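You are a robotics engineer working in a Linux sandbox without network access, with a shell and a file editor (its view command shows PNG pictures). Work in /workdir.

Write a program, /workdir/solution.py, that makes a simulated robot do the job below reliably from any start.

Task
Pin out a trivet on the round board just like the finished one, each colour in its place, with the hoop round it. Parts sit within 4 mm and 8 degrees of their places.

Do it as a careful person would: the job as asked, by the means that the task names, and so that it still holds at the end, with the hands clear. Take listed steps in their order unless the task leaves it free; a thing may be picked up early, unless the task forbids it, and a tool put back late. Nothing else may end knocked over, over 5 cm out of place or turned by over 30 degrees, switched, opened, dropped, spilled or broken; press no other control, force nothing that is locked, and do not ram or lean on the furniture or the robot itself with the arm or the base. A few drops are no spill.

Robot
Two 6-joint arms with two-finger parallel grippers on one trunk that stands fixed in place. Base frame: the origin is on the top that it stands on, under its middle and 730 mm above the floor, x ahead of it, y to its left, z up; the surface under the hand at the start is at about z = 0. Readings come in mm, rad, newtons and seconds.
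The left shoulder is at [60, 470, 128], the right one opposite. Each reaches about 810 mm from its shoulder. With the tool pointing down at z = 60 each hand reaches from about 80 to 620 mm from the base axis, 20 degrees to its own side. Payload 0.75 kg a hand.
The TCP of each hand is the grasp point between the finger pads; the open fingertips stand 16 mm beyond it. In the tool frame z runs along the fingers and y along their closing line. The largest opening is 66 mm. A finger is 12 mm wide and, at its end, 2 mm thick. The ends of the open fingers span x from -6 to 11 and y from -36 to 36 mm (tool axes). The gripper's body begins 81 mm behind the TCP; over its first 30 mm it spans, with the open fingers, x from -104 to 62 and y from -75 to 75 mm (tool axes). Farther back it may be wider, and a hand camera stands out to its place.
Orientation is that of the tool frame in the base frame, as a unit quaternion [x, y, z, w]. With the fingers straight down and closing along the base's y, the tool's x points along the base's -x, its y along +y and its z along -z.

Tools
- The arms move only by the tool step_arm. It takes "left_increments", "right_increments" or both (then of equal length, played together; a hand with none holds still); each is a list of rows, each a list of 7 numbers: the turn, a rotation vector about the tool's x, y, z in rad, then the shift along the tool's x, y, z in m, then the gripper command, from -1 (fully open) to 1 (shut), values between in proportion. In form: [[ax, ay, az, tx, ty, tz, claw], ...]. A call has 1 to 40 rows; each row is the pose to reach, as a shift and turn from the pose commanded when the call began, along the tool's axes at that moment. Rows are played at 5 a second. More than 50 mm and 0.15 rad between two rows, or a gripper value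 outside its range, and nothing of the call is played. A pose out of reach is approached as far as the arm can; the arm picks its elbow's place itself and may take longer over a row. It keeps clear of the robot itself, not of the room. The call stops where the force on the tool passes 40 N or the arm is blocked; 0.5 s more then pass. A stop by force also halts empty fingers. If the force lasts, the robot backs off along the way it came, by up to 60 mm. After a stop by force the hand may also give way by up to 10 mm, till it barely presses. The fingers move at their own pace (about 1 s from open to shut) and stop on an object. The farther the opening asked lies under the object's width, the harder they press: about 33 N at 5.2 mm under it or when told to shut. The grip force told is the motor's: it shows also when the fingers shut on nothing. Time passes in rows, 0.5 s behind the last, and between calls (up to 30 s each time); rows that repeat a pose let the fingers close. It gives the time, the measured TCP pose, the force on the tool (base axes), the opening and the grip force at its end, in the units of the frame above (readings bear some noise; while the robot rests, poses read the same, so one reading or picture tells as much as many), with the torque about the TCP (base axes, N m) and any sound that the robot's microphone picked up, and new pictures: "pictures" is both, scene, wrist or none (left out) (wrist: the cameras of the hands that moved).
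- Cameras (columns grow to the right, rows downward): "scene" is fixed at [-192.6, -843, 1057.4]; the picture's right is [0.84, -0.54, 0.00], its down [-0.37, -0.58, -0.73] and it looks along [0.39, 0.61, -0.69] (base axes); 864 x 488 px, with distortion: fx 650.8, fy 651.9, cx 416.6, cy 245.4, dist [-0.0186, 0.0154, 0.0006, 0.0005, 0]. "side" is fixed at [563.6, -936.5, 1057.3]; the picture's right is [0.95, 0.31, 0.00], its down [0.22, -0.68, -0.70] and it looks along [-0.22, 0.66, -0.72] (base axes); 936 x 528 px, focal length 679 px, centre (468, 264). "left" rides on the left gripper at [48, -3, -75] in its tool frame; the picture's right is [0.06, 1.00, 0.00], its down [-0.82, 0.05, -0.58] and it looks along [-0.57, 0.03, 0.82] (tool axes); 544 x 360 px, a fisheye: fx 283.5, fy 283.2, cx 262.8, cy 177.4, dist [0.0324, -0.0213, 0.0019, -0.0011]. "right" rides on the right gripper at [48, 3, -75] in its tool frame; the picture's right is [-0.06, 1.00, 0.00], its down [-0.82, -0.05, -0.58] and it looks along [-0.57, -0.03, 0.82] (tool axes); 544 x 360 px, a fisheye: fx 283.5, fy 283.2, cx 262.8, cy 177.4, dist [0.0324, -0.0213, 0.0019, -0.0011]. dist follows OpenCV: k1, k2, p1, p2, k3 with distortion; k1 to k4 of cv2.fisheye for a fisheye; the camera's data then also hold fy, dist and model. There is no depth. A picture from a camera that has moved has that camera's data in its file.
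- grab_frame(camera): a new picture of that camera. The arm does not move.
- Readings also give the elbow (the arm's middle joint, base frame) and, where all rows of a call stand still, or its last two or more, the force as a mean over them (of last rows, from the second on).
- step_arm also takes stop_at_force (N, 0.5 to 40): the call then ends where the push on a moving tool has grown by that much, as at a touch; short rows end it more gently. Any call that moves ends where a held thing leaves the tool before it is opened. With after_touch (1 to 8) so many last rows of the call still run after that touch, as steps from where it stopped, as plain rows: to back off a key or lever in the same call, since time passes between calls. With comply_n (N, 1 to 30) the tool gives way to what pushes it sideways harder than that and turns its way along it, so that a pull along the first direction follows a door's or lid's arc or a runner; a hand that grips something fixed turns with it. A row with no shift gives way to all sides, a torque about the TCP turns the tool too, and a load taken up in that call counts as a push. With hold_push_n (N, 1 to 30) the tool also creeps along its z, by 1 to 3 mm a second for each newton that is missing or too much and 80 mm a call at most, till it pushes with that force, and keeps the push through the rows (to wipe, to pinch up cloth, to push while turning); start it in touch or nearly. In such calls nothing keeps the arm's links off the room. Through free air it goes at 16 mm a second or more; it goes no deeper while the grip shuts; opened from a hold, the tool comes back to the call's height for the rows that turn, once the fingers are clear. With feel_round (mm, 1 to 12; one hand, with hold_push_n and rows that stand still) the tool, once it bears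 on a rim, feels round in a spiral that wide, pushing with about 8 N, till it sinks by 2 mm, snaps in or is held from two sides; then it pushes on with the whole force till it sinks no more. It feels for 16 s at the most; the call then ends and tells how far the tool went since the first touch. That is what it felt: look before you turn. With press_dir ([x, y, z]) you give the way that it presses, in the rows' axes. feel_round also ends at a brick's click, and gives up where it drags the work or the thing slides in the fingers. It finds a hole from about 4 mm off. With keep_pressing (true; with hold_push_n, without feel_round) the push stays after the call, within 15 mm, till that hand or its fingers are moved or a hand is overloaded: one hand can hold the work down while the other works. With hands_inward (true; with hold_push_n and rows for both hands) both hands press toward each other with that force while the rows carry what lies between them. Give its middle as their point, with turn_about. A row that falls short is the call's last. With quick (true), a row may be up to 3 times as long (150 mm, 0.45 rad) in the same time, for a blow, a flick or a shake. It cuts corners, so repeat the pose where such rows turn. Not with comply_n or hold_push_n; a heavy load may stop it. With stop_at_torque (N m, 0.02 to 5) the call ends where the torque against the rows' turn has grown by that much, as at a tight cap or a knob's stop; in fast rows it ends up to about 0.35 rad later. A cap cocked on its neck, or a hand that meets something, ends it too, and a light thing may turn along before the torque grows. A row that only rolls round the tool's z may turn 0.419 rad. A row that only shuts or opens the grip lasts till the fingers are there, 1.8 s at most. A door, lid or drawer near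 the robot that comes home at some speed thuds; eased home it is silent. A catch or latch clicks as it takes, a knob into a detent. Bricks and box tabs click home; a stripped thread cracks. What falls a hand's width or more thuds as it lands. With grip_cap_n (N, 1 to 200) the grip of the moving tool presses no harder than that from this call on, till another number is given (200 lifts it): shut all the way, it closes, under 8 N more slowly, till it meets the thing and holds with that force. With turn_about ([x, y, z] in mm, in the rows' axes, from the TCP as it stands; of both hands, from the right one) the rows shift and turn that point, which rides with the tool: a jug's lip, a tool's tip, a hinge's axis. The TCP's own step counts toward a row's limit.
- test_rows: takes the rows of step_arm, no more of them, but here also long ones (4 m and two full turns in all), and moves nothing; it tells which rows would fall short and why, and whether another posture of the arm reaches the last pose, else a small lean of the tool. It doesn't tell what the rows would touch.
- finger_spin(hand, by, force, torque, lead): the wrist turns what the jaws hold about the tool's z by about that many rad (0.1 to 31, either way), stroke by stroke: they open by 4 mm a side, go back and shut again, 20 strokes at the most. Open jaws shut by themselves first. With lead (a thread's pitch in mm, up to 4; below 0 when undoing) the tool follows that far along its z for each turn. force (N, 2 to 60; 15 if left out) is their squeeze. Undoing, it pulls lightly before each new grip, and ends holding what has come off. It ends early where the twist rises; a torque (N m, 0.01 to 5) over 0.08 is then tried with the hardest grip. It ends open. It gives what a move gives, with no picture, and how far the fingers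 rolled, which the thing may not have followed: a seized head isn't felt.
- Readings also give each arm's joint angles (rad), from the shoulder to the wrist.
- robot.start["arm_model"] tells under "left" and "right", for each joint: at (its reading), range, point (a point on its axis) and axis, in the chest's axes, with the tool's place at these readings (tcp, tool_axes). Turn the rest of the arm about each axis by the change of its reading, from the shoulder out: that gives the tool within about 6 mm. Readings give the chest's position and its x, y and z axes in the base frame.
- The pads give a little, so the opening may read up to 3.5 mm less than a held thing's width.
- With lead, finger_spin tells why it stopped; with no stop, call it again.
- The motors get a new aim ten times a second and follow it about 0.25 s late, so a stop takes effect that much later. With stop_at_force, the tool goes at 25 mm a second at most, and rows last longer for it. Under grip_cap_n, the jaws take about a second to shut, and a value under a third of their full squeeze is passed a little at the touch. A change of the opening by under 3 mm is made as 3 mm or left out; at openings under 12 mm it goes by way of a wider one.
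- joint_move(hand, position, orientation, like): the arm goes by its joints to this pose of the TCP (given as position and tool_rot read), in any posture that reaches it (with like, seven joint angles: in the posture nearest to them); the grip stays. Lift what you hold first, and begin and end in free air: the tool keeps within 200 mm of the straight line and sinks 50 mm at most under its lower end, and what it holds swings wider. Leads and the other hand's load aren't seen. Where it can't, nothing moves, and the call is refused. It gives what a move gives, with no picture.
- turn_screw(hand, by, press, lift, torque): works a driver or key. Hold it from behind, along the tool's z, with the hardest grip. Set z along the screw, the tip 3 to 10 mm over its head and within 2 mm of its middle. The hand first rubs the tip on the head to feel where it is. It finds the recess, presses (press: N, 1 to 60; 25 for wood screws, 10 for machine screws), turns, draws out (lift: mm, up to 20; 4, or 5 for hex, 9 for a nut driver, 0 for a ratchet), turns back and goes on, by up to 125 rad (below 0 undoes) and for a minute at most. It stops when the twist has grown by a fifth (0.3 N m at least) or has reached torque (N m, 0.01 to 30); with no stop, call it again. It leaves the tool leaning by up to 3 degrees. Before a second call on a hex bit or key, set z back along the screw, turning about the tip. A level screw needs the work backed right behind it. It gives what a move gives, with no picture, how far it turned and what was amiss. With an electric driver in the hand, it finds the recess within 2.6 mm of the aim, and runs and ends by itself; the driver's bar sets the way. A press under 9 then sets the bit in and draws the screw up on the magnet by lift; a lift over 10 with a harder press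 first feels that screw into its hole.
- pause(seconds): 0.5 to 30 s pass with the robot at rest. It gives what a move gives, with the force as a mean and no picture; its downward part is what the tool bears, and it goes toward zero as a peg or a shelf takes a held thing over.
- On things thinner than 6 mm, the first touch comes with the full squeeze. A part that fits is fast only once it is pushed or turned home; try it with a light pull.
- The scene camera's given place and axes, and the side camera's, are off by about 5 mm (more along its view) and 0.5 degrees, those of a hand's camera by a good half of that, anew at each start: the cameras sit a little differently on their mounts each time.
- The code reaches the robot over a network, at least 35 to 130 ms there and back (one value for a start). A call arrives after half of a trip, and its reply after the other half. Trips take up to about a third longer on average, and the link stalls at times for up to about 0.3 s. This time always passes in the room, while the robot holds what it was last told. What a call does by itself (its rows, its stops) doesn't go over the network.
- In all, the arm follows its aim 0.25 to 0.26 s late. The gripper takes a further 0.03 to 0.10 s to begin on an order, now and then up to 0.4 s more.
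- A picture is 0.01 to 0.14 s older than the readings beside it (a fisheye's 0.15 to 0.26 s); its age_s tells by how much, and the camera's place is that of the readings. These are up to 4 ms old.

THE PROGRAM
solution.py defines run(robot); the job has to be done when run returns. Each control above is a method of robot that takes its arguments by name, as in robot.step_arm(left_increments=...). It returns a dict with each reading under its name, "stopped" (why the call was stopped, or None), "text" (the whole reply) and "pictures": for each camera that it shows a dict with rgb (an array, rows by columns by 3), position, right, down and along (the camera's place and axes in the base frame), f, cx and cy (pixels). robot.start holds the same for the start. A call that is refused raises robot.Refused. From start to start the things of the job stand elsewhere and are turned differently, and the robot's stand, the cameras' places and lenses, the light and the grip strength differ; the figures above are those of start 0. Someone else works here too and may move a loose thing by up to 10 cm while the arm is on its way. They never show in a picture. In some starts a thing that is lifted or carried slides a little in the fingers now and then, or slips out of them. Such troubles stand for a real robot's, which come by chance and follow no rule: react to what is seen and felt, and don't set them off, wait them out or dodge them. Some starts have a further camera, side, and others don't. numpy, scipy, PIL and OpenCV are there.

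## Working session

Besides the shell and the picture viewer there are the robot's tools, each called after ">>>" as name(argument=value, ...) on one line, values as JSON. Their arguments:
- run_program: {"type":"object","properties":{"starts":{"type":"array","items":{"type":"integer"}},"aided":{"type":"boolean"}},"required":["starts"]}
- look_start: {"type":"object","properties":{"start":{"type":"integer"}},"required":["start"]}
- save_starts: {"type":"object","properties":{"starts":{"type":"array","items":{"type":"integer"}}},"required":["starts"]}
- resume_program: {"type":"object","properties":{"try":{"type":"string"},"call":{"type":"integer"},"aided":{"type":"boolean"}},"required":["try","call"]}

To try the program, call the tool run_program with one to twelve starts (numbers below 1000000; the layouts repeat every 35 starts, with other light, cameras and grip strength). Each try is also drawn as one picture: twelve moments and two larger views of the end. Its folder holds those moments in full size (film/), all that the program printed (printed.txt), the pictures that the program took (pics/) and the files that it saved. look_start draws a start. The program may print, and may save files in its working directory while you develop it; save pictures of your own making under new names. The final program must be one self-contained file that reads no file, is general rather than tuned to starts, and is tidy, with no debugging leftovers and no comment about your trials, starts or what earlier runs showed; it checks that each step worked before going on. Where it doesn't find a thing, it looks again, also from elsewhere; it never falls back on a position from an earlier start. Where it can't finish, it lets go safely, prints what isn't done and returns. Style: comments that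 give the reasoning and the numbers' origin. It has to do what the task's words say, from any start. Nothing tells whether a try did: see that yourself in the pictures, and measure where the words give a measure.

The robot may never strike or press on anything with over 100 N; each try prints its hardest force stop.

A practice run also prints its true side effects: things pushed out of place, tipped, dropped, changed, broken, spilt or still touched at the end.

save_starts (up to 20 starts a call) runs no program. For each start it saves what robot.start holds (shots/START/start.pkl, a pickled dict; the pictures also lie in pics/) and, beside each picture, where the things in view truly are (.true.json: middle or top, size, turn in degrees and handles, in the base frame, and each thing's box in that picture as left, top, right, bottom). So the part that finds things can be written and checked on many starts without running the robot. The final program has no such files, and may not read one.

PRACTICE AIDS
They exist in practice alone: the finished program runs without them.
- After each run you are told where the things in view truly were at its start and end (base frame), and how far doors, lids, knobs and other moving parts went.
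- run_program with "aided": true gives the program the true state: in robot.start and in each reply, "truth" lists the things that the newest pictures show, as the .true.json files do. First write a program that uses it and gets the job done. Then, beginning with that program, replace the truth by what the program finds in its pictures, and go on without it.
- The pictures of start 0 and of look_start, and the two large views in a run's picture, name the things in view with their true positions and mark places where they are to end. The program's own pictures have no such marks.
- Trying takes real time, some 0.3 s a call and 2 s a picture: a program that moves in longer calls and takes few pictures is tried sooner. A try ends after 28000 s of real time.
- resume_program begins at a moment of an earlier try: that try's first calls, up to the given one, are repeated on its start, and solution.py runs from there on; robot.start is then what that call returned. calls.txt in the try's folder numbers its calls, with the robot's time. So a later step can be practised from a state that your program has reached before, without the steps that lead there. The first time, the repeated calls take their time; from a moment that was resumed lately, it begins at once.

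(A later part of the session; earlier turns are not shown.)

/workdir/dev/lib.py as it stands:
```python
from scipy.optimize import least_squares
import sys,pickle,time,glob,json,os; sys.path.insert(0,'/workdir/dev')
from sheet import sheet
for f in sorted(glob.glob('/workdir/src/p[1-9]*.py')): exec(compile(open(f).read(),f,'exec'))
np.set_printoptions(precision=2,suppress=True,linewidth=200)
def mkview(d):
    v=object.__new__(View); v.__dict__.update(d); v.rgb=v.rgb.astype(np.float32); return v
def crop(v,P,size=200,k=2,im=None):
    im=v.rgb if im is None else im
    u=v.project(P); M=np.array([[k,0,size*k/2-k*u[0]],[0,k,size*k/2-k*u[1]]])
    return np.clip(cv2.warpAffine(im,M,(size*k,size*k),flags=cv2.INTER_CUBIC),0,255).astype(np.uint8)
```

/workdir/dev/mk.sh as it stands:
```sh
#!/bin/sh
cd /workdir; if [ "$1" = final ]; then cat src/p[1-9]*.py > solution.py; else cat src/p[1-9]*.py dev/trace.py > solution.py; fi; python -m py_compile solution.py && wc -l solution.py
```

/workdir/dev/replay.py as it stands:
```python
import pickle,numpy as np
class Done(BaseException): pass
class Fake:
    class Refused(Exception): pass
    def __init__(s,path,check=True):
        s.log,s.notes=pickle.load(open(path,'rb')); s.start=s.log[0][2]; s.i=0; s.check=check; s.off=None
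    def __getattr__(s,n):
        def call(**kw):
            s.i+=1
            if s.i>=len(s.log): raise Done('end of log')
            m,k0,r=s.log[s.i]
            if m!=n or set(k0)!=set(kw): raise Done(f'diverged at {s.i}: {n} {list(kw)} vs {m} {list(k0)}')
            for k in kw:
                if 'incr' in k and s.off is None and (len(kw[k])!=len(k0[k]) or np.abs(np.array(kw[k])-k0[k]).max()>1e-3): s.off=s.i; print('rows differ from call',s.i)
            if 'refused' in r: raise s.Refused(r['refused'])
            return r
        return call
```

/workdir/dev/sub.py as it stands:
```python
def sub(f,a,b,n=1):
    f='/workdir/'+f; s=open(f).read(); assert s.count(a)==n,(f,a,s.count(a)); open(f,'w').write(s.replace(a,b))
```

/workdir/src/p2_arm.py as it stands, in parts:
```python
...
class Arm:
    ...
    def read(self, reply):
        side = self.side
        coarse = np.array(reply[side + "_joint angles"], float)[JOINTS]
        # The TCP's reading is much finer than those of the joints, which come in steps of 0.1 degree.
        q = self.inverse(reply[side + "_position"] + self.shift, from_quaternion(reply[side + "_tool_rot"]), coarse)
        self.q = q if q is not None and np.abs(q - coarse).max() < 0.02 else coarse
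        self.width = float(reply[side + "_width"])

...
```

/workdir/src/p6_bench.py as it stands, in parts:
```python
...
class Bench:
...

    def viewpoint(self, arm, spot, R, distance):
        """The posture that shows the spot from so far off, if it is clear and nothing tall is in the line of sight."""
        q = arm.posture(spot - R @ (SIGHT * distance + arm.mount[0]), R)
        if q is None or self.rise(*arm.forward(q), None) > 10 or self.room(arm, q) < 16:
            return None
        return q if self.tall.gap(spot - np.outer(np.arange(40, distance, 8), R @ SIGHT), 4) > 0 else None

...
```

```bash
cd /workdir && cat src/p7_job.py
```

```text
# ---------------------------------------------------------------- the job

class Grip:
    """How a kind of part is held.

    depths: tool z of its middle, the firmest first; the others keep the fingertips off what it lies on.
    opening: to come down round it, 5 mm or more a side. widths: what the gripper reads on it.
    tilts: least, best and greatest lean of the hand (degrees) at which the camera sees it well enough to place it.
    release: how high over its seat it is let go, so that the fingertips stay over the rosettes.
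    """

    def __init__(self, depths, opening, widths, tilts, release):
        self.depths, self.opening, self.widths, self.tilts, self.release = depths, opening, widths, tilts, release


GRIPS = {ROSETTE: Grip((11.5, 13, 14.3), 66, (51, 58), (-6, 8, 31), 10.5),
         BEAD: Grip((11, 13, 14.5), 30, (12, 22), (-26, -3, 26), 8),
         HOOP: Grip((14, 16, 18), 22, (1, 9), (-16, 0, 26), 3)}
PAD = 3.0           # tool x of the middle of the fingertips
HOOP_WALL = 89.5    # the radius of the middle of the hoop's wall
HOVER = 22.0        # the last look at a part is taken from this far over it
MAX_LEAN = 46 * DEG
# A part finds its pin from 2 mm off; after a miss it is tried that much ahead, behind and to the sides.
RETRIES = [(0, 0), (0, 0), (1.8, 0), (-1.8, 0), (0, 1.8), (0, -1.8)]


def holds(arm):
    """Whether the fingers still stand as far apart as their load is wide."""
    return bool(arm.load) and GRIPS[arm.load.kind].widths[0] < arm.width < GRIPS[arm.load.kind].widths[1]


def lean_for(load):
    """The hand's tilt and roll at which its load stands upright."""
    x, y, z = load.axis * np.sign(load.axis[2] + 1e-9)
    return np.arctan2(x, z), np.clip(-np.arctan2(y, z), -0.15, 0.15)


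def cheapest(options, extra):
    """Of options (cost, ...), the one for which cost + extra(...)[0] is least: (that sum, the rest of what extra gave)."""
    best = None
    for cost, *option in sorted(options, key=lambda option: option[0]):
        if best and cost >= best[0]:
            break
        more = extra(*option)
        if more and (not best or cost + more[0] < best[0]):
            best = (cost + more[0], *more[1:])
    return best


class Job(Bench):
    def __init__(self, robot):
        super().__init__(robot)
        self.seats, self.failed_grasps = [], []

    # Planning.

    def work_posture(self, arm, p, R, load, fingers, heights):
        """(cost, posture) for gripping or letting go in this pose; None if it is out of reach or in the way of things."""
        turn = wrap(bearing(np.cross(R[:, 1], UP)) - bearing(p - arm.shoulder))
        P = p + fingers @ R.T
        cost = next((cost for margin, cost in ((6, 0), (4, 1), (2, 4)) if heights.gap(P, margin) > 1), None)
        q = None if cost is None else arm.posture(p, R)
        if q is None or arm.posture(p + max(self.rise(p, R, load), HOVER) * UP, R) is None:
            return None
        tight = {28: 0, 16: 0.2, 8: 1, 4: 4}.get(self.room(arm, q))
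        return None if tight is None else (cost + tight + (turn / (110 * DEG)) ** 2, q)

    def plan_release(self, arm, load, centre, heights, tilt, roll):
        """(cost, posture) that holds the load with its middle at centre and the hand at this lean."""
        width = 2 * load.kind.radius if load.kind is not HOOP else 5
        fingers = finger_points(width, width + 10)

        def extra(yaw):
            R = pointing(bearing(centre - arm.shoulder) + yaw * DEG, tilt, roll)
            return self.work_posture(arm, centre - R @ load.centre, R, load, fingers, heights)

        return cheapest([(abs(yaw) / 1000, yaw) for yaw in range(-160, 161, 10)], extra)

    def plan_seating(self, arm, load, seat, heights):
        grip = GRIPS[seat.kind]
        if not grip.tilts[0] - 5 <= lean_for(load)[0] / DEG <= grip.tilts[2] + 5:
            return None
        return self.plan_release(arm, load, seat.centre + grip.release * UP, heights, *lean_for(load))

    def plan_grasp(self, part, seat):
        """The arm, its posture and the load's pose in the hand; if it can be, so that the part can go straight to its seat."""
        grip, heights, seating = GRIPS[part.kind], self.obstacles(part), {}
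        low, best, high = grip.tilts
        fingers = finger_points(2 * part.kind.radius if part.kind is not HOOP else 5, grip.opening)
        # The fingers close across the part's axis. Failing that, a bead can be taken any way to get it into the open.
        axes = [(0, part.axis), (0, -part.axis)] + ([(8, UP)] if part.kind is BEAD and part.tilt() > 20 * DEG else [])
        options = []
        for (cost, axis), yaw, tilt in itertools.product(axes, range(0, 360, 12), range(-90, 91, 6)):
            if axis[2] < -0.7:
                continue
            R = turn_between(UP, axis) @ pointing(bearing(axis) + yaw * DEG, tilt * DEG)
            lean = np.arccos(np.clip(-R[2, 2], -1, 1))
            if abs(R[2, 1]) < 0.2 and lean < MAX_LEAN:
                cost += min(((tilt - best) / 14) ** 2, 4 + abs(tilt - best) / 20) + (lean / (35 * DEG)) ** 2
                cost += 5 * sum(norm(rotvec(R.T @ other)) < 25 * DEG for other in self.failed_grasps)
                for arm, (k, depth), side in itertools.product(self.arms, enumerate(grip.depths),
                                                               (-HOOP_WALL, HOOP_WALL) if part.kind is HOOP else (0,)):
                    options.append((cost + k + 0.2 * arm.parked, arm, R, np.array([PAD, side, depth])))

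        def extra(arm, R, centre):
            load = Part(part.kind, part.colour, centre, R.T @ part.axis)
            grasp = self.work_posture(arm, part.centre - R @ centre, R, load, fingers, heights)
            if not grasp:
                return None
            tilt = round(lean_for(load)[0] / DEG)
            key = (arm, tilt, centre[1])
            if key not in seating:
                seating[key] = low <= tilt <= high and abs(load.axis[1]) < 0.1 and self.plan_seating(arm, load, seat, heights)
            # Setting it down on the way to take it anew costs as much as a tight squeeze and a poor view together.
            return grasp[0] + (seating[key][0] if seating[key] else 9), arm, grasp[1], load, bool(seating[key])

        plan = cheapest(options, extra)
        if not plan:
            raise Trouble(f"no hand can get at the {part}")
        return plan[1:]

    # Handling.

    def pick(self, part, arm, q, load):
        grip, pad = GRIPS[part.kind], load.centre * [1, 0, 1]
        R = arm.forward(q)[1]
        self.failed_grasps.append(R)
        arm.opening = grip.opening
        view = self.travel(arm, arm.shifted(q, pad, HOVER * UP))
        # Away from the board the arm is off by a few mm, differently in each posture, but little in height.
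        seen = part.fit(view, doubt([3, 3, 0.5], [0.01, 0.01, 0]), (16, 7, 3, 2))
        if seen.match < 0.45:
            raise Trouble(f"the {part} is no longer where it was")
        goal = seen.centre + R @ (pad - load.centre)
        arm.settle(pad, goal + HOVER * UP, 1.5, 5, 2)
        arm.nudge(pad, goal + 2 * UP)
        arm.settle(pad, goal, 1.2, 0.8, 5)
        if norm(arm.place_of(pad) - goal) > 3:
            raise Trouble(f"the fingers did not get down round the {part}")
        load = seen.within(*arm.pose())
        view = arm.grip(0, look=True)
        # The closing fingers centre the part between them and set its axis across them.
        load.centre[1] = np.sign(load.centre[1]) * HOOP_WALL if part.kind is HOOP else 0
        load.axis = unit(load.axis * [1, abs(load.axis[1]) > 0.25, 1])
        load.covariance = doubt(0, 0)
        arm.load, load.swell = load, None
        self.check_load(arm, view, [1.5, 1, 1], [0.02, 0.06, 0.02])
        arm.nudge(pad, goal + 14 * UP)
        self.failed_grasps.pop()

    def check_load(self, arm, view, shift=(2.5, 0.3, 2.5), turn=(0.01, 0.1, 0.01)):
        """Refits the load's pose in the hand; it may have slid, turned about the fingers' closing line, or gone."""
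        load = arm.load
        if not holds(arm):
            raise Trouble(f"the {load} is not in the fingers")
        view = view.copy(False)
        view.p, view.R = arm.mount
        slack, top = doubt(shift, turn, load.centre * [0, 1, 0]), -np.inf
        for angle in (0, 18, -18, 36, -36, 54, -54, 75, -75):
            start = Part(load.kind, load.colour, load.centre, rot([0, angle * DEG, 0]) @ load.axis, load.covariance)
            fit = start.fit(view, slack, (14, 6, 3, 2), load.swell)
            # An outline suits two mirrored tilts; the one that asks for less movement is the likelier.
            score = fit.match - 0.15 * fit.angle_to(load) - 0.005 * norm(fit.centre - load.centre)
            if score > top:
                best, top = fit, score
            if top > max(0.45, 0.75 * load.match):
                break
        if best.match < 0.35:
            raise Trouble(f"the {load} does not show in the fingers")
        # Distance is judged poorly by size: where nothing has moved across the picture, the first fit holds.
        moved = norm(np.cross(best.centre - load.centre, unit(load.centre - view.p)))
        if load.swell is None or moved > 0.5 or best.angle_to(load) > min(4 * DEG, 1.5 / load.kind.radius):
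            arm.load = best

    def board_shift(self, arm, view, point):
        """How far from its place in the model this view shows a point over the board."""
        placed = self.by_board(view, [arm.load.placed(*view.tool)])
        return view.p + view.R @ placed.R.T @ (point - placed.p) - point

    @staticmethod
    def underside(load):
        """The middle of the load's lower face, in tool axes."""
        return load.centre + load.axis * np.sign(load.axis[2]) * load.kind.half

    def lower(self, arm, goal):
        """Brings the load's underside to the goal. A nudge would tip the hand, too much so for the wide hoop."""
        point = self.underside(arm.load)
        if arm.load.kind is HOOP:
            p, R = arm.pose()
            arm.go(p + goal - arm.place_of(point), R)
        else:
            arm.nudge(point, goal)

    def insert(self, arm, seat):
        """Threads the load onto its pin, or lays it round the rest; tells whether it is there, ready to be let go."""
        grip, foot = GRIPS[seat.kind], seat.centre - seat.kind.half * UP
        tip = foot + PIN_HEIGHT * UP
        for ahead, aside in RETRIES:
            plan = self.plan_seating(arm, arm.load, seat, self.obstacles())
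            if not plan:
                return False
            p, R = arm.forward(plan[1])
            forward, way = unit(np.cross(R[:, 1], UP)), (PIN_HEIGHT + 14 - grip.release) * UP
            # A bead waits a little beyond its pin, so that the camera sees the pin itself.
            hover = (arm.posture(p + way, R) if seat.kind is HOOP else
                     arm.shifted(plan[1], self.underside(arm.load), way + 12 * forward * (seat.kind is BEAD)))
            before = lean_for(arm.load)
            view = self.travel(arm, plan[1] if hover is None else hover)
            self.check_load(arm, view)
            if norm(np.subtract(lean_for(arm.load), before)) > (2 if seat.kind is HOOP else 5) * DEG:
                continue
            shift = self.board_shift(arm, view, tip)
            offset = ahead * forward + aside * np.cross(UP, forward)
            self.lower(arm, tip + shift + offset + 6 * UP)
            view = arm.look()
            self.check_load(arm, view)
            shift = (shift + self.board_shift(arm, view, tip)) / 2 + offset
            # The last bit of the way onto the pin is left to the shoulder, so that no other joint can jump.
            point = self.underside(arm.load)
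            arc = arm.levers(arm.joints(), point)[1][1]
            arc = UP if seat.kind is HOOP else arc / arc[2]
            arm.settle(point, tip + shift + 3.5 * arc, 0.6, 1.8, 8)
            self.lower(arm, arm.place_of(point) - (arm.place_of(point) - tip - shift + 4 * UP)[2] * arc)
            goal = foot + shift + grip.release * UP
            self.lower(arm, goal)
            arm.settle(self.underside(arm.load), goal, 2, 1.5, 2)
            self.check_load(arm, arm.look())
            # What has missed its pin holds the soft arm up, is pushed aside, or tips in the fingers.
            tipped = arm.load.placed(*arm.pose()).tilt() > (4 if seat.kind is HOOP else 13) * DEG
            if norm(arm.place_of(self.underside(arm.load)) - goal) < 4.5 and not tipped:
                return True
            self.lower(arm, tip + shift + 12 * UP)
        return False

    def set_down(self, arm, seat):
        """Lowers the load onto a bare spot of the table that both this arm and the one nearest to its seat reach well."""
        load, heights = arm.load, self.obstacles()
        bare = ((heights.top < 0) & (self.wood == 0)).astype(np.uint8)
        space = cv2.distanceTransform(bare, cv2.DIST_L2, 5) * Heights.CELL
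        spots = block((20, -460, 0), (580, 460, 0), 20)
        spots = spots[space[heights.cells(spots)] > load.kind.radius + 16]
        helper = min(self.arms, key=lambda other: norm(other.shoulder - seat.centre)) if load.kind is not HOOP else arm
        cost = sum(np.maximum(np.abs(norm(level(spots - other.shoulder)) - 380) - 110, 0) for other in (arm, helper))
        cost += 0.2 * norm(spots - seat.centre) + 2 * np.maximum(170 - norm(spots), 0) - np.minimum(space[heights.cells(spots)], 45)
        # The fingertips stay over the table, which turns a tipped part upright as it is lowered.
        tilt, roll = lean_for(load)
        tilt = np.clip(tilt, -32 * DEG, 44 * DEG)
        height = max(load.kind.half + 1.5, 2.5 - ((TIPS - load.centre) @ pointing(0, tilt, roll)[2]).min())
        for spot in spots[np.argsort(cost)][:120]:
            plan = self.plan_release(arm, load, spot + height * UP, heights, tilt, roll)
            if plan:
                self.check_load(arm, self.travel(arm, arm.shifted(plan[1], load.centre, HOVER * UP)))
                arm.nudge(arm.load.centre, spot + (height + 2) * UP)
                arm.settle(arm.load.centre, spot + height * UP, 3, 1, 3)
                return
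        raise Trouble(f"there is no room to set the {load} down")

    def let_go(self, arm):
        """Opens a little, rises clear, and notes where the part has to be looked for."""
        part, point = arm.load.placed(*arm.pose()), arm.load.centre * [1, 0, 1]
        part.centre[2] = part.kind.half + BOARD_HEIGHT * self.on_board(part)
        arm.load = None
        self.loose.append(part)
        arm.grip(max(arm.width + 9, 15))
        arm.nudge(point, arm.place_of(point) + 24 * UP)
        return part

    # Checking.

    @staticmethod
    def sits(part, seat):
        """Well within the 4 mm and 8 degrees that are asked; only a pin lets a part lie that close to its seat."""
        # A bead's pin hides the bore that tells its tilt, and leaves it none; the hoop has 3 mm of play round the rest.
        tilt, play = {BEAD: (90, 2.8), ROSETTE: (5, 2.8), HOOP: (2, 3.8)}[part.kind]
        off = part.centre - seat.centre
        return norm(level(off)) < play and abs(off[2]) < 2.8 and part.tilt() <= tilt * DEG

    def shows(self, view, seat):
        """Whether this view, placed by the board, shows the right part lying in the seat."""
        part = seat.fit(view, doubt([1, 1, 1.5], 0.07), (5, 3, 2))
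        sound = part.match > seat.kind.sure - 0.28 and part.seen > 0.6
        return sound and self.sits(part, seat) and part.colour_seen(view) == seat.colour

    def review(self):
        """Looks over the whole board; what no view shows in its seat is dealt with again."""
        doubtful = list(self.seated)
        for view in itertools.islice(self.views_of(self.board.centre, 250), 3):
            view = self.by_board(view)
            doubtful = [seat for seat in doubtful if not self.shows(view, seat)]
            if not doubtful:
                break
        for seat in doubtful:
            self.seated.remove(seat)
            self.loose.append(Part(seat.kind, seat.colour, seat.centre))

    # The whole job.

    def search(self, near):
        """Spots to look at: this one, then all the table outward from it, and all that again from other sides."""
        for turn, offset in ((0, 0), (60, 60), (-60, -60)):
            self.ruled_out = []
            spots = block((20, -400, 0), (530, 380, 0), 200) + [offset, offset, 0]
            yield from ((spot, turn) for spot in [near, *sorted(spots, key=lambda spot: norm(spot - near))])

    def locate(self, seat):
        """A loose part of the kind and colour for this seat."""
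        spots = None
        for _ in range(90):
            hints = [part for part in self.loose if part.alike(seat)]
            if hints:
                hint = min(hints, key=lambda part: norm(part.centre - seat.centre))
                part = self.inspect(hint)
                if part:
                    return part
                # It has rolled off or been moved, most likely not far.
                self.survey(hint.centre)
                spots = spots or self.search(hint.centre)
            else:
                spots = spots or self.search(seat.centre)
                spot = next(spots, None)
                if spot is None:
                    break
                self.survey(*spot)
        return None

    def lay_aside(self, arm, seat):
        """Gets a load that is still held down to a bare spot or, failing that, to just over what lies under it."""
        if self.rise(*arm.pose(), arm.load) < 20:
            try:
                return self.set_down(arm, seat)
            except Trouble as trouble:
                print(f"While setting the {arm.load} down: {trouble}.")
        p, R = arm.pose()
        fall = self.obstacles(arm.load.placed(p, R)).gap(p + self.shape(arm.load) @ R.T, 4)
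        if fall > 8 and holds(arm):
            arm.go(p - (fall - 4) * UP, R)

    def recover(self, seat):
        """Empties the hands: what is still held is set down, and what has gone is looked for under the hand."""
        for arm in self.arms:
            try:
                if holds(arm):
                    self.lay_aside(arm, seat)
            except Trouble as trouble:
                print(f"While lowering the {arm.load}: {trouble}.")
            if arm.load:
                self.let_go(arm)

    def fill(self, seat):
        """Finds the part for this seat and puts it there, as often as it takes."""
        self.failed_grasps = []
        for _ in range(10):
            try:
                self.recover(seat)
                part = self.locate(seat)
                if part is None:
                    print(f"No {seat} was found.")
                    return
                if self.sits(part, seat):
                    self.seated.append(seat)
                    return
                self.loose.append(part)
                arm, q, load, direct = self.plan_grasp(part, seat)
                self.pick(part, arm, q, load)
                self.loose.remove(part)
                inserted = direct and self.insert(arm, seat)
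                if not inserted:
                    self.set_down(arm, seat)
                part = self.let_go(arm)
                for view in itertools.islice(self.views_of(seat.centre, 250 if seat.kind is HOOP else 175), int(inserted)):
                    if self.shows(self.by_board(view), seat):
                        self.loose.remove(part)
                        self.seated.append(seat)
                        return
            except Trouble as trouble:
                print(f"Trying again for the {seat}: {trouble}.")
        self.recover(seat)

    def work(self):
        for arm in self.arms:
            self.park(arm)
        self.find_board_and_stand()
        for arm in self.arms:
            self.calibrate(arm)
        colours = self.read_sample()
        self.seats = [Part(kind, colour, pin + kind.half * UP) for kind, colour, pin in zip(KINDS, colours, self.board.world(PINS))]
        self.seats.append(Part(HOOP, "striped", self.board.centre + HOOP.half * UP))
        for row, y in enumerate((-400, -220, -40, 150, 340)):
            for x in (70, 270, 470)[::1 if row % 2 else -1]:
                self.survey(np.array([x, y, 0.0]))
        # The low rosettes go first and the hoop last, so that nothing stands in the fingers' way.
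        for _ in range(3):
            for seat in self.seats:
                if seat not in self.seated:
                    self.fill(seat)
            self.review()
            if len(self.seated) == len(self.seats):
                break


def run(robot):
    job = Job(robot)
    try:
        job.work()
    except Trouble as trouble:
        print(f"Stopping: {trouble}.")
    for arm in job.arms:
        try:
            if arm.load:
                job.let_go(arm)
            job.park(arm)
        except Trouble as trouble:
            print(f"While clearing away, {trouble}.")
    missing = [str(seat) for seat in job.seats if seat not in job.seated]
    if not job.seats:
        print("Not done: no part has been placed.")
    else:
        print("Not done: " + ", ".join(missing) + "." if missing else "The trivet is pinned out, with the hoop round it.")
```

```bash
cd /workdir && cat dev/trace.py dev/plan_test.py dev/rl.py dev/sub.py; dev/mk.sh
```

```text
# ======== development tracer (not part of the final program) ========
import pickle,time,traceback
np.set_printoptions(precision=1,suppress=True,linewidth=200)
class Tap:
    def __init__(s,robot): s._r=robot; s.start=robot.start; s.Refused=robot.Refused; s.log=[('start',{},robot.start)]; s.truth=robot.start.get('truth'); s.t=0
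    def __getattr__(s,n):
        f=getattr(s._r,n)
        def call(**kw):
            if len(s.log)>MAXCALLS: raise SystemError('dev abort')
            try: r=f(**kw)
            except s.Refused as e: s.log.append((n,kw,{'refused':str(e)})); raise
            s.log.append((n,kw,r)); s.t=r.get('time_s',s.t)
            if r.get('pictures'): s.truth=r.get('truth')
            if r.get('stopped') or any('reach' in k for k in r): T('   STOP',r.get('stopped'),[(k,r[k]) for k in r if 'reach' in k])
            return r
        return call
_tap=None; _out=None; MAXCALLS=900
def T(*a): print(f'{len(_tap.log)-1:4d} {_tap.t:6.0f}',*a,file=_out,flush=True)
def _true(part,c=None):
    c=part.centre if c is None else c
    xs=[x for x in (_tap.truth or []) if part.kind.name in x['name'] and norm(np.array(x['centre'])-c)<45]
    if not xs: return ''
    x=min(xs,key=lambda x:norm(np.array(x['centre'])-c)); return f"[true {x['name'].split()[0]} {x['centre']} t{x['tilt']}]"
def _d(p): return f'{p} {p.centre} t{p.tilt()/DEG:.0f} m{p.match:.2f} {_true(p)}' if p else 'None'
def _wrap(cls,name,after,before=None):
    f=cls.__dict__[name]; static=isinstance(f,staticmethod); f=f.__func__ if static else f
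    def g(*a,**k):
        pre=before(*a,**k) if before else None
        r=f(*a,**k); after(r,pre,*a,**k); return r
    setattr(cls,name,staticmethod(g) if static else g)
_wrap(Bench,'find_board_and_stand',lambda r,_,s:T('board',s.board.centre,'stand',s.stand.middle,f'{s.stand.yaw/DEG:.0f}'))
_wrap(Bench,'calibrate',lambda r,_,s,a:T('cal',a.side,len(a.sights),s.board.centre,f'{s.board.yaw/DEG:.1f}',a.offsets/DEG,a.shift,f'chi {np.sqrt(np.mean([x.misfit(a,s.board)**2 for x in a.sights])):.2f}'))
_wrap(Bench,'read_sample',lambda r,_,s:T('sample',''.join(c[0] for c in r),s.stand.middle,f'{s.stand.yaw/DEG:.0f}'))
_wrap(Bench,'notice',lambda r,_,s,v:T('   notice',' '.join(f'{p.colour[0]}{p.kind.name[0].upper()}{p.centre.round().astype(int).tolist()}{p.match:.2f}'.replace(' ','')+('' if _tap.truth is None or p.colour in _true(p) else '?FALSE') for p in r)))
_wrap(Bench,'inspect',lambda r,_,s,h:T('  inspect',h.centre,'->',_d(r)))
_wrap(Job,'fill',lambda r,_,s,seat:T('DONE' if seat in s.seated else 'FAILED',seat,_true(seat)),lambda s,seat:T('FILL',seat,seat.centre))
_wrap(Job,'plan_grasp',lambda r,_,s,p,seat:T('  grasp',r[0].side,'hold',r[2].centre,f'tilt {lean_for(r[2])[0]/DEG:.0f} turn {wrap(bearing(np.cross(r[0].forward(r[1])[1][:,1],UP))-bearing(p.centre-r[0].shoulder))/DEG:.0f}','direct' if r[3] else 'INDIRECT'))
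_wrap(Job,'check_load',lambda r,old,s,a,v,*k:T('   load',a.load.centre,np.array(lean_for(a.load))/DEG,f'm{a.load.match:.2f} sw{a.load.swell:.1f} w{a.width:.1f}','same' if old is a.load else 'new','at',a.load.placed(*a.pose()).centre,f't{a.load.placed(*a.pose()).tilt()/DEG:.0f}',_true(a.load,a.load.placed(*a.pose()).centre)),lambda s,a,*k:a.load)
_wrap(Job,'board_shift',lambda r,_,s,a,v,p:T('   shift',r))
_wrap(Arm,'settle',lambda r,n,a,p,g,*k:T('   settle',r,len(_tap.log)-n,a.place_of(p)-g),lambda *a:len(_tap.log))
_wrap(Bench,'travel',lambda r,_,s,a,g:T('   ARRIVE OFF',a.pose()[0]-a.forward(g)[0]) if norm(a.pose()[0]-a.forward(g)[0])>4 else None)
_wrap(Job,'insert',lambda r,_,s,a,seat:T('  insert',r))
_wrap(Job,'set_down',lambda r,_,s,a,seat:T('  SETDOWN',a.place_of(a.load.centre)))
_print=print
def print(*a,**k):
    if 'file' not in k and _out: T('  TROUBLE' if 'pinned out' not in str(a[0]) else '',*a)
    _print(*a,**k)
def _shows(r,_,s,v,seat):
    p=seat.fit(v,doubt([1,1,1.5],.07),(5,3,2)); T('   shows' if r else '   NOSHOW',seat,p.centre-seat.centre,f't{p.tilt()/DEG:.0f} m{p.match:.2f} s{p.seen:.2f}',p.colour_seen(v),_true(p))
_wrap(Job,'shows',_shows)
_run=run
def run(robot):
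    global _tap,_out
    _tap=Tap(robot); _out=open(TRACE if 'TRACE' in globals() else 'trace.txt','w'); t=time.time(); c=time.process_time()
    try: _run(_tap)
    except Exception: T(traceback.format_exc()); raise
    finally:
        T(f'END real {time.time()-t:.0f}s cpu {time.process_time()-c:.0f}s pictures',sum(bool(l[2].get('pictures')) for l in _tap.log))
        if 'TRACE' not in globals(): pickle.dump((_tap.log,[]),open('log.pkl','wb'))
exec(open('dev/lib.py').read())
class FR:
    class Refused(Exception): pass
def setup(n):
    r=FR(); r.start=pickle.load(open(f'shots/{n}/start.pkl','rb'))
    T=[]
    for f in glob.glob(f'shots/{n}/pics/*.true.json'):
        for x in json.load(open(f))['things']:
            if not any(y['name']==x['name'] and norm(np.array(x['centre'])-y['centre'])<6 for y in T): T.append(x)
    j=Job(r); j.rows=0; j.det=0
    for a in j.arms:
        def follow(path,look=False,a=a):
            if path is None: raise Trouble('no route')
            j.rows+=len(path); a.q=path[-1].copy()
        a.follow=follow
    views=[View(r.start['pictures'][c]) for c in('scene','side') if c in r.start['pictures']]
    b=max([board_candidates(v)[0] for v in views],key=lambda s:s[0])[1]
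    j.board=Board([min((230,280,330),key=lambda x:abs(x-b[0])),40,18])
    st=[x for x in T if 'finished' in x['name']]
    stand=None
    for v in views: stand=stand or find_stand(v,30)
    if stand is None and st:
        yaw=(st[0]['yaw']+90)*DEG; stand=Stand(np.array(st[0]['centre'])*[1,1,0]-27*heading(yaw)+106*UP,yaw,30)
    j.map_room(stand)
    P=Heights.places(); sh=j.board.centre[0]-280
    j.wood[:]=0
    j.wood[(abs(P[...,0]-200)<17)&(P[...,1]<-85)&(P[...,1]>-360)]=1
    ros=[x for x in T if 'rosette' in x['name'] and x['centre'][1]>0]
    for x in T:
        if x['centre'][1]<-590: continue
        k=ROSETTE if 'rosette' in x['name'] else BEAD if 'bead' in x['name'] else HOOP if 'hoop' in x['name'] else None
        if k:
            c=np.array(x['centre'],float)
            if k is not ROSETTE: c[2]-=.5
            j.loose.append(Part(k,x['name'].split()[0],c,UP*np.cos(x['tilt']*DEG)+heading(x['yaw']*DEG)*np.sin(x['tilt']*DEG)))
    return j
def one(n):
    t0=time.time(); j=setup(n); out=[]
    if j.stand is None: print(n,'no stand'); return
    for a in j.arms: j.park(a)
    cal=[]
    for arm in j.arms:
        k=0; outward=-np.sign(arm.shoulder[1])
        for yaw,tilt,roll,d in CALIBRATION_VIEWS:
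            R=pointing(bearing(j.board.centre-arm.shoulder)-outward*yaw*DEG,tilt*DEG,roll*DEG); q=arm.posture(j.board.centre-R@SIGHT*d,R)
            if q is None or j.room(arm,q)<16 or not j.route(arm,q): continue
            j.travel(arm,q); k+=1
        cal.append(k)
    ns=0
    for distance,arm,(yaw,tilt) in itertools.product((300,360),j.arms,((0,30),(20,25),(-20,25),(0,15))):
        q=j.viewpoint(arm,j.stand.middle+40*j.stand.R[:,2],pointing(j.stand.yaw+yaw*DEG,tilt*DEG),distance-40)
        ns+= q is not None and bool(j.route(arm,q))
    j.map_room(Stand(j.stand.middle,j.stand.yaw,8))
    sv=sum(len(list(itertools.islice(j.views_of(np.array([x,y,0.]),330),1))) for y in (-400,-220,-40,150,340) for x in (70,270,470))
    names=dict(s='striped',b='black',c='cream',r='red',g='green')
    j.seats=[Part(k,names[c],p+k.half*UP) for k,c,p in zip(KINDS,'sbcrbcrcgcgcg',j.board.world(PINS))]+[Part(HOOP,'striped',j.board.centre+7.5*UP)]
    for seat in j.seats:
        for attempt in range(3):
            H=[p for p in j.loose if p.alike(seat)]
            if not H: out.append('-'); j.seated.append(seat); break
            part=min(H,key=lambda p:norm(p.centre-seat.centre))
            try:
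                nv=len(list(itertools.islice(j.views_of(part.centre,300 if part.kind is HOOP else 175),3)))
                t=time.time(); arm,q,load,direct=j.plan_grasp(part,seat); t=time.time()-t
                pad=load.centre*[1,0,1]; j.travel(arm,arm.shifted(q,pad,HOVER*UP)); arm.q=arm.shifted(q,pad,14*UP); arm.load=load; j.loose.remove(part)
                R=arm.forward(q)[1]; turn=wrap(bearing(np.cross(R[:,1],UP))-bearing(part.centre-arm.shoulder))/DEG
                s=f"{arm.side[0]}{lean_for(load)[0]/DEG:.0f}"+(f"/{turn:.0f}" if abs(turn)>100 else '')+('' if nv==3 else f'v{nv}')+(f'({t:.0f}s)' if t>3 else '')
                if direct:
                    c,q=j.plan_seating(arm,load,seat,j.obstacles()); j.travel(arm,arm.shifted(q,j.underside(load),24*UP)); arm.load=None; j.seated.append(seat); out.append(s+('!' if c>2.5 else '')); break
                arm.nudge=arm.settle=lambda *a:None; j.check_load=lambda *a:None
                j.set_down(arm,seat); p=load.placed(*arm.pose()); p.centre[2]=p.kind.half; p.axis=UP; j.loose.append(p); arm.load=None
                out.append(s+f'>[{part.centre[0]:.0f},{part.centre[1]:.0f}>{p.centre[0]:.0f},{p.centre[1]:.0f}]')
            except Trouble as e:
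                out.append(f'FAIL({e} {part.centre})')
                for a in j.arms: a.load=None
                break
    for a in j.arms: j.park(a)
    print(n,int(j.board.centre[0]),cal,ns,sv,' '.join(out),f'rows {j.rows} {time.time()-t0:.0f}s',flush=True)
if __name__=='__main__':
    for n in map(int,sys.argv[1:]): one(n)
exec(open('/workdir/dev/lib.py').read())
from replay import Fake,Done
def load_run(run,upto='cal'):
    """re-derives the calibration from a run's first calls (any code version), returns job and log"""
    f=Fake(f'/workdir/runs/{run}/log.pkl'); log=f.log
    j=Job(f); A={a.side:a for a in j.arms}
    for i,(n,kw,r) in enumerate(log):
        P=r.get('pictures') or {}
        if n=='grab_frame' and 'scene' in P:
            v=View(P['scene']); j.board=Board(board_candidates(v)[0][1]); j.map_room(find_stand(v,30))
        elif n=='step_arm' and P:
            arm=A[list(P)[0]]; arm.read(r); view=arm.view(r); board=Board(j.board.centre,j.board.yaw)
            if abs(norm(view.p-board.centre))>330 or norm(np.cross(view.R@arm.mount[1].T@SIGHT,board.centre-view.p))>100:
                if len(A['right'].sights)>=3: break
                continue
            if not arm.sights: board.centre=min((p for _,p in board_candidates(view)),key=lambda p:norm(p-board.centre))
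            view,_=board.locate_camera(view,(25,15),(15,3*DEG)); board.yaw+=board.turn_seen(view)
            view,spots=board.locate_camera(view,(10,5,3,3),(15,5*DEG))
            if spots>=6: arm.sights.append(Sight(view,board)); calibrate(j.arms,j.board)
        if i>19: break
    for a in j.arms:
        if a.sights: a.gains=(WOOD/np.median([s.colour for s in a.sights],0)).astype(np.float32)
    j.log=log; j.A=A
    return j
def view_at(j,i):
    r=j.log[i][2]; side=list(r['pictures'])[0]; arm=j.A[side]
    k=i
    while side+'_position' not in j.log[k][2]: k-=1
    arm.read(j.log[k][2]); v=arm.view(r); v.side=side; v.truth=r.get('truth'); v.i=i
    return v
def draw(im,v,part,col=(255,0,255),k=1,off=(0,0)):
    for u in (v.project(part.outline(v)[0])-off)*k: cv2.circle(im,(int(u[0]+k/2),int(u[1]+k/2)),1,col,-1)
def save(name,ims,cols=3):
    h=max(i.shape[0] for i in ims); w=max(i.shape[1] for i in ims); rows=(len(ims)+cols-1)//cols
    S=np.zeros((rows*h,cols*w,3),np.uint8)
    for n,i in enumerate(ims): S[n//cols*h:n//cols*h+i.shape[0],n%cols*w:n%cols*w+i.shape[1]]=np.clip(i,0,255)
    cv2.imwrite(name,S[...,::-1])
def sub(f,a,b,n=1):
    f='/workdir/'+f; s=open(f).read(); assert s.count(a)==n,(f,a,s.count(a)); open(f,'w').write(s.replace(a,b))
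1916 solution.py
```

```bash
cd /workdir && sed -i "s/        a.follow=follow/        a.follow=follow; a.aim_known=True/" dev/plan_test.py && python - <<'E'
exec(open('dev/sub.py').read())
sub('dev/plan_test.py',"for distance,arm,(yaw,tilt) in itertools.product((300,360),j.arms,((0,30),(20,25),(-20,25),(0,15))):","for distance,arm,yaw,tilt in itertools.product((260,320,210),j.arms,(0,20,-20,40,-40),(30,15,40)):")
sub('dev/plan_test.py',"distance-40)","distance)")
E
(nohup python dev/plan_test.py $(seq 0 34) > /tmp/plan.txt 2>&1 &); sleep 45; cat /tmp/plan.txt
```

```text
0 280 [7, 6] 37 15 l6 l6 l6 l6 l6 l6 l6 l-0 r18 r-24/155 r-0 r-0 r-0 r-0 rows 2154 10s
1 280 [7, 6] 39 15 l6 l6 l6 l6 l6 l6 l6 l-0 l12 r12 r-6 r-0 r-12 r-0 rows 2347 9s
2 280 [7, 6] 40 14 l6 l6 l6 l6 l6 l6 l6 l-0 l-0 l-12 r-0 r-0 r-0 r-0 rows 1861 6s
3 280 [7, 6] 37 15 l6 l6 l6 l6 l6 l6 l6 l6 l-0 l-0 r-0 r-0 r-0 r-0 rows 2045 7s
4 280 [7, 6] 39 15 l6 l6 l6 l6 l6 l6 l6 l-6 l-0 r12 r-0 r-0 r-0 r-0 rows 2029 7s
```

>>> run_program(starts=[0,4,17,23], aided=true)

```text
start 0: the program ran to its end; ended at 837 s after 334 calls; force stops 0; side effects: none; picture: runs/012_start0/film.png
truly, at the start (base frame, mm): striped rosette middle [398.0, 344.0, 25.0], turned 90.0 degrees; cream rosette middle [222.0, 344.0, 25.0], turned 90.0 degrees; red rosette middle [222.0, 256.0, 25.0], turned 90.0 degrees; black rosette middle [310.0, 388.0, 25.0], turned 90.0 degrees; cream rosette middle [398.0, 256.0, 25.0], turned 99.0 degrees; red rosette middle [310.0, 300.0, 25.0], turned 90.0 degrees; black rosette middle [310.0, 212.0, 25.0], turned 90.0 degrees; green bead middle [132.0, -230.0, 8.0], turned -6.0 degrees; cream bead middle [144.0, -56.0, 8.0], turned -158.0 degrees; green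 bead middle [274.0, -117.0, 8.0], turned 129.0 degrees; cream bead middle [14.0, -81.0, 8.0], turned -123.0 degrees; green bead middle [256.0, -270.0, 8.0], turned 85.0 degrees; cream bead middle [91.0, -231.0, 8.0], turned 117.0 degrees; striped border hoop middle [481.0, -249.0, 8.0], turned -158.0 degrees; finished trivet middle [568.0, 86.0, 114.0], turned -84.0 degrees
truly, at the end (base frame, mm): striped rosette middle [280.0, 40.0, 21.0], turned 48.0 degrees; cream rosette middle [280.0, -16.0, 21.0], turned 81.0 degrees; red rosette middle [230.0, 69.0, 21.0], turned 79.0 degrees; black rosette middle [231.0, 12.0, 21.0], turned 42.0 degrees; cream rosette middle [280.0, 97.0, 21.0], turned 100.0 degrees; red rosette middle [329.0, 11.0, 21.0], turned 58.0 degrees; black rosette middle [330.0, 68.0, 21.0], turned 81.0 degrees; green bead middle [205.0, 40.0, 26.0], turned 28.0 degrees; cream bead middle [355.0, 40.0, 26.0], turned -123.0 degrees; green bead middle [318.0, 105.0, 26.0], turned 135.0 degrees; cream bead middle [243.0, 105.0, 26.0], turned -101.0 degrees; green bead middle [318.0, -25.0, 26.0], turned 110.0 degrees; cream bead middle [243.0, -25.0, 26.0], turned 93.0 degrees; striped border hoop middle [279.0, 39.0, 26.0], turned -104.0 degrees; black lantern band middle [165.0, -715.0, 15.0], turned -90.0 degrees; narrow openwork band middle [340.0, -720.0, 15.0], turned -90.0 degrees
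The trivet is pinned out, with the hoop round it.

start 4: the program ran to its end; ended at 927 s after 375 calls; force stops 0; side effects: none; picture: runs/012_start4/film.png
truly, at the start (base frame, mm): striped rosette middle [398.0, 344.0, 25.0], turned 90.0 degrees; cream rosette middle [222.0, 344.0, 25.0], turned 90.0 degrees; red rosette middle [222.0, 256.0, 25.0], turned 90.0 degrees; black rosette middle [310.0, 388.0, 25.0], turned 90.0 degrees; cream rosette middle [398.0, 256.0, 25.0], turned 90.0 degrees; red rosette middle [310.0, 300.0, 25.0], turned 90.0 degrees; black rosette middle [310.0, 212.0, 25.0], turned 90.0 degrees; green bead middle [141.0, 51.0, 8.0], turned -16.0 degrees; cream bead middle [129.0, -19.0, 8.0], turned 47.0 degrees; green bead middle [35.0, -173.0, 8.0], turned 170.0 degrees; cream bead middle [195.0, -135.0, 18.0], turned -95.0 degrees; green bead middle [247.0, -239.0, 8.0], turned -42.0 degrees; cream bead middle [124.0, -232.0, 8.0], turned 26.0 degrees; striped border hoop middle [383.0, -208.0, 8.0], turned 83.0 degrees; finished trivet middle [534.0, 47.0, 114.0], turned -78.0 degrees
truly, at the end (base frame, mm): striped rosette middle [280.0, 41.0, 21.0], turned 48.0 degrees; cream rosette middle [280.0, -16.0, 21.0], turned 77.0 degrees; red rosette middle [231.0, 69.0, 21.0], turned 41.0 degrees; black rosette middle [231.0, 11.0, 21.0], turned 40.0 degrees; cream rosette middle [280.0, 97.0, 21.0], turned 57.0 degrees; red rosette middle [329.0, 12.0, 21.0], turned 54.0 degrees; black rosette middle [330.0, 68.0, 21.0], turned 75.0 degrees; green bead middle [317.0, 105.0, 26.0], turned 29.0 degrees; cream bead middle [356.0, 40.0, 26.0], turned 31.0 degrees; green bead middle [204.0, 40.0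, 26.0], turned 170.0 degrees; cream bead middle [242.0, 105.0, 26.0], turned 61.0 degrees; green bead middle [317.0, -25.0, 26.0], turned 21.0 degrees; cream bead middle [242.0, -25.0, 26.0], turned 24.0 degrees; striped border hoop middle [279.0, 40.0, 26.0], turned 117.0 degrees; narrow openwork band middle [340.0, -720.0, 15.0], turned -90.0 degrees; black lantern band middle [165.0, -715.0, 15.0], turned -90.0 degrees
Trying again for the cream bead: the cream bead is no longer where it was.
Trying again for the striped hoop: the striped hoop does not show in the fingers.
Trying again for the striped hoop: the striped hoop is no longer where it was.
The trivet is pinned out, with the hoop round it.

start 17: the program ran to its end; ended at 912 s after 342 calls; force stops 0; side effects: none; picture: runs/012_start17/film.png
truly, at the start (base frame, mm): striped rosette middle [448.0, 344.0, 25.0], turned 90.0 degrees; cream rosette middle [272.0, 344.0, 25.0], turned 90.0 degrees; red rosette middle [272.0, 256.0, 25.0], turned 90.0 degrees; black rosette middle [360.0, 388.0, 25.0], turned 90.0 degrees; cream rosette middle [448.0, 256.0, 25.0], turned 90.0 degrees; red rosette middle [360.0, 300.0, 25.0], turned 90.0 degrees; black rosette middle [360.0, 212.0, 25.0], turned 90.0 degrees; green bead middle [265.0, -409.0, 8.0], turned -139.0 degrees; cream bead middle [171.0, -279.0, 8.0], turned 83.0 degrees; green bead middle [171.0, 31.0, 8.0], turned 100.0 degrees; cream bead middle [377.0, -76.0, 8.0], turned -82.0 degrees; green bead middle [250.0, -85.0, 10.0], turned -131.0 degrees; cream bead middle [206.0, -12.0, 8.0], turned 83.0 degrees; striped border hoop middle [454.0, -324.0, 8.0], turned -111.0 degrees; narrow openwork band middle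 [390.0, -720.0, 15.0], turned -90.0 degrees; black lantern band middle [215.0, -715.0, 15.0], turned -90.0 degrees
truly, at the end (base frame, mm): striped rosette middle [330.0, 40.0, 21.0], turned 45.0 degrees; cream rosette middle [330.0, -18.0, 21.0], turned 72.0 degrees; red rosette middle [280.0, 69.0, 21.0], turned 66.0 degrees; black rosette middle [281.0, 12.0, 21.0], turned 42.0 degrees; cream rosette middle [330.0, 98.0, 21.0], turned 60.0 degrees; red rosette middle [380.0, 12.0, 21.0], turned 46.0 degrees; black rosette middle [379.0, 69.0, 21.0], turned 74.0 degrees; green bead middle [368.0, -25.0, 26.0], turned -106.0 degrees; cream bead middle [292.0, -25.0, 26.0], turned 120.0 degrees; green bead middle [367.0, 106.0, 26.0], turned 137.0 degrees; cream bead middle [405.0, 40.0, 26.0], turned -140.0 degrees; green bead middle [255.0, 41.0, 26.0], turned -89.0 degrees; cream bead middle [293.0, 105.0, 26.0], turned 134.0 degrees; striped border hoop middle [329.0, 39.0, 26.0], turned -102.0 degrees; black lantern band middle [215.0, -715.0, 15.0], turned -90.0 degrees; narrow openwork band middle [390.0, -720.0, 15.0], turned -90.0 degrees
Trying again for the striped hoop: the striped hoop is no longer where it was.
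The trivet is pinned out, with the hoop round it.

start 23: the program ran to its end; ended at 1195 s after 397 calls; force stops 0; side effects: none; picture: runs/012_start23/film.png
truly, at the start (base frame, mm): striped rosette middle [398.0, 344.0, 25.0], turned 90.0 degrees; cream rosette middle [222.0, 344.0, 25.0], turned 90.0 degrees; red rosette middle [222.0, 256.0, 25.0], turned 90.0 degrees; black rosette middle [310.0, 388.0, 25.0], turned 90.0 degrees; cream rosette middle [398.0, 256.0, 25.0], turned 90.0 degrees; red rosette middle [310.0, 300.0, 25.0], turned 90.0 degrees; black rosette middle [310.0, 212.0, 25.0], turned 90.0 degrees; green bead middle [229.0, -412.0, 8.0], turned -96.0 degrees; cream bead middle [268.0, -323.0, 8.0], turned -108.0 degrees; green bead middle [292.0, -84.0, 8.0], turned -65.0 degrees; cream bead middle [254.0, -133.0, 8.0], turned 126.0 degrees; green bead middle [136.0, -311.0, 8.0], turned -61.0 degrees; cream bead middle [179.0, -371.0, 10.0], turned 136.0 degrees; striped border hoop middle [485.0, -252.0, 8.0], turned 167.0 degrees; finished trivet middle [552.0, 58.0, 114.0], turned -81.0 degrees
truly, at the end (base frame, mm): striped rosette middle [280.0, 40.0, 21.0], turned 51.0 degrees; cream rosette middle [281.0, -17.0, 21.0], turned 77.0 degrees; red rosette middle [231.0, 69.0, 21.0], turned 73.0 degrees; black rosette middle [230.0, 12.0, 21.0], turned 48.0 degrees; cream rosette middle [281.0, 97.0, 21.0], turned 69.0 degrees; red rosette middle [329.0, 12.0, 21.0], turned 51.0 degrees; black rosette middle [329.0, 69.0, 21.0], turned 76.0 degrees; green bead middle [318.0, -25.0, 26.0], turned -60.0 degrees; cream bead middle [243.0, 105.0, 26.0], turned -80.0 degrees; green bead middle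 [318.0, 105.0, 26.0], turned -50.0 degrees; cream bead middle [355.0, 40.0, 26.0], turned 125.0 degrees; green bead middle [205.0, 40.0, 26.0], turned -53.0 degrees; cream bead middle [242.0, -25.0, 26.0], turned -34.0 degrees; striped border hoop middle [280.0, 39.0, 26.0], turned -168.0 degrees; black lantern band middle [165.0, -715.0, 15.0], turned -90.0 degrees; narrow openwork band middle [340.0, -720.0, 15.0], turned -90.0 degrees
Trying again for the green bead: the green bead is no longer where it was.
Trying again for the cream bead: the right arm was stopped: it fell short.
Trying again for the cream bead: the right arm was stopped: stopped in row 7 (right hand): the held thing left the tool; the commanded pose is now the measured one.
The trivet is pinned out, with the hoop round it.
```

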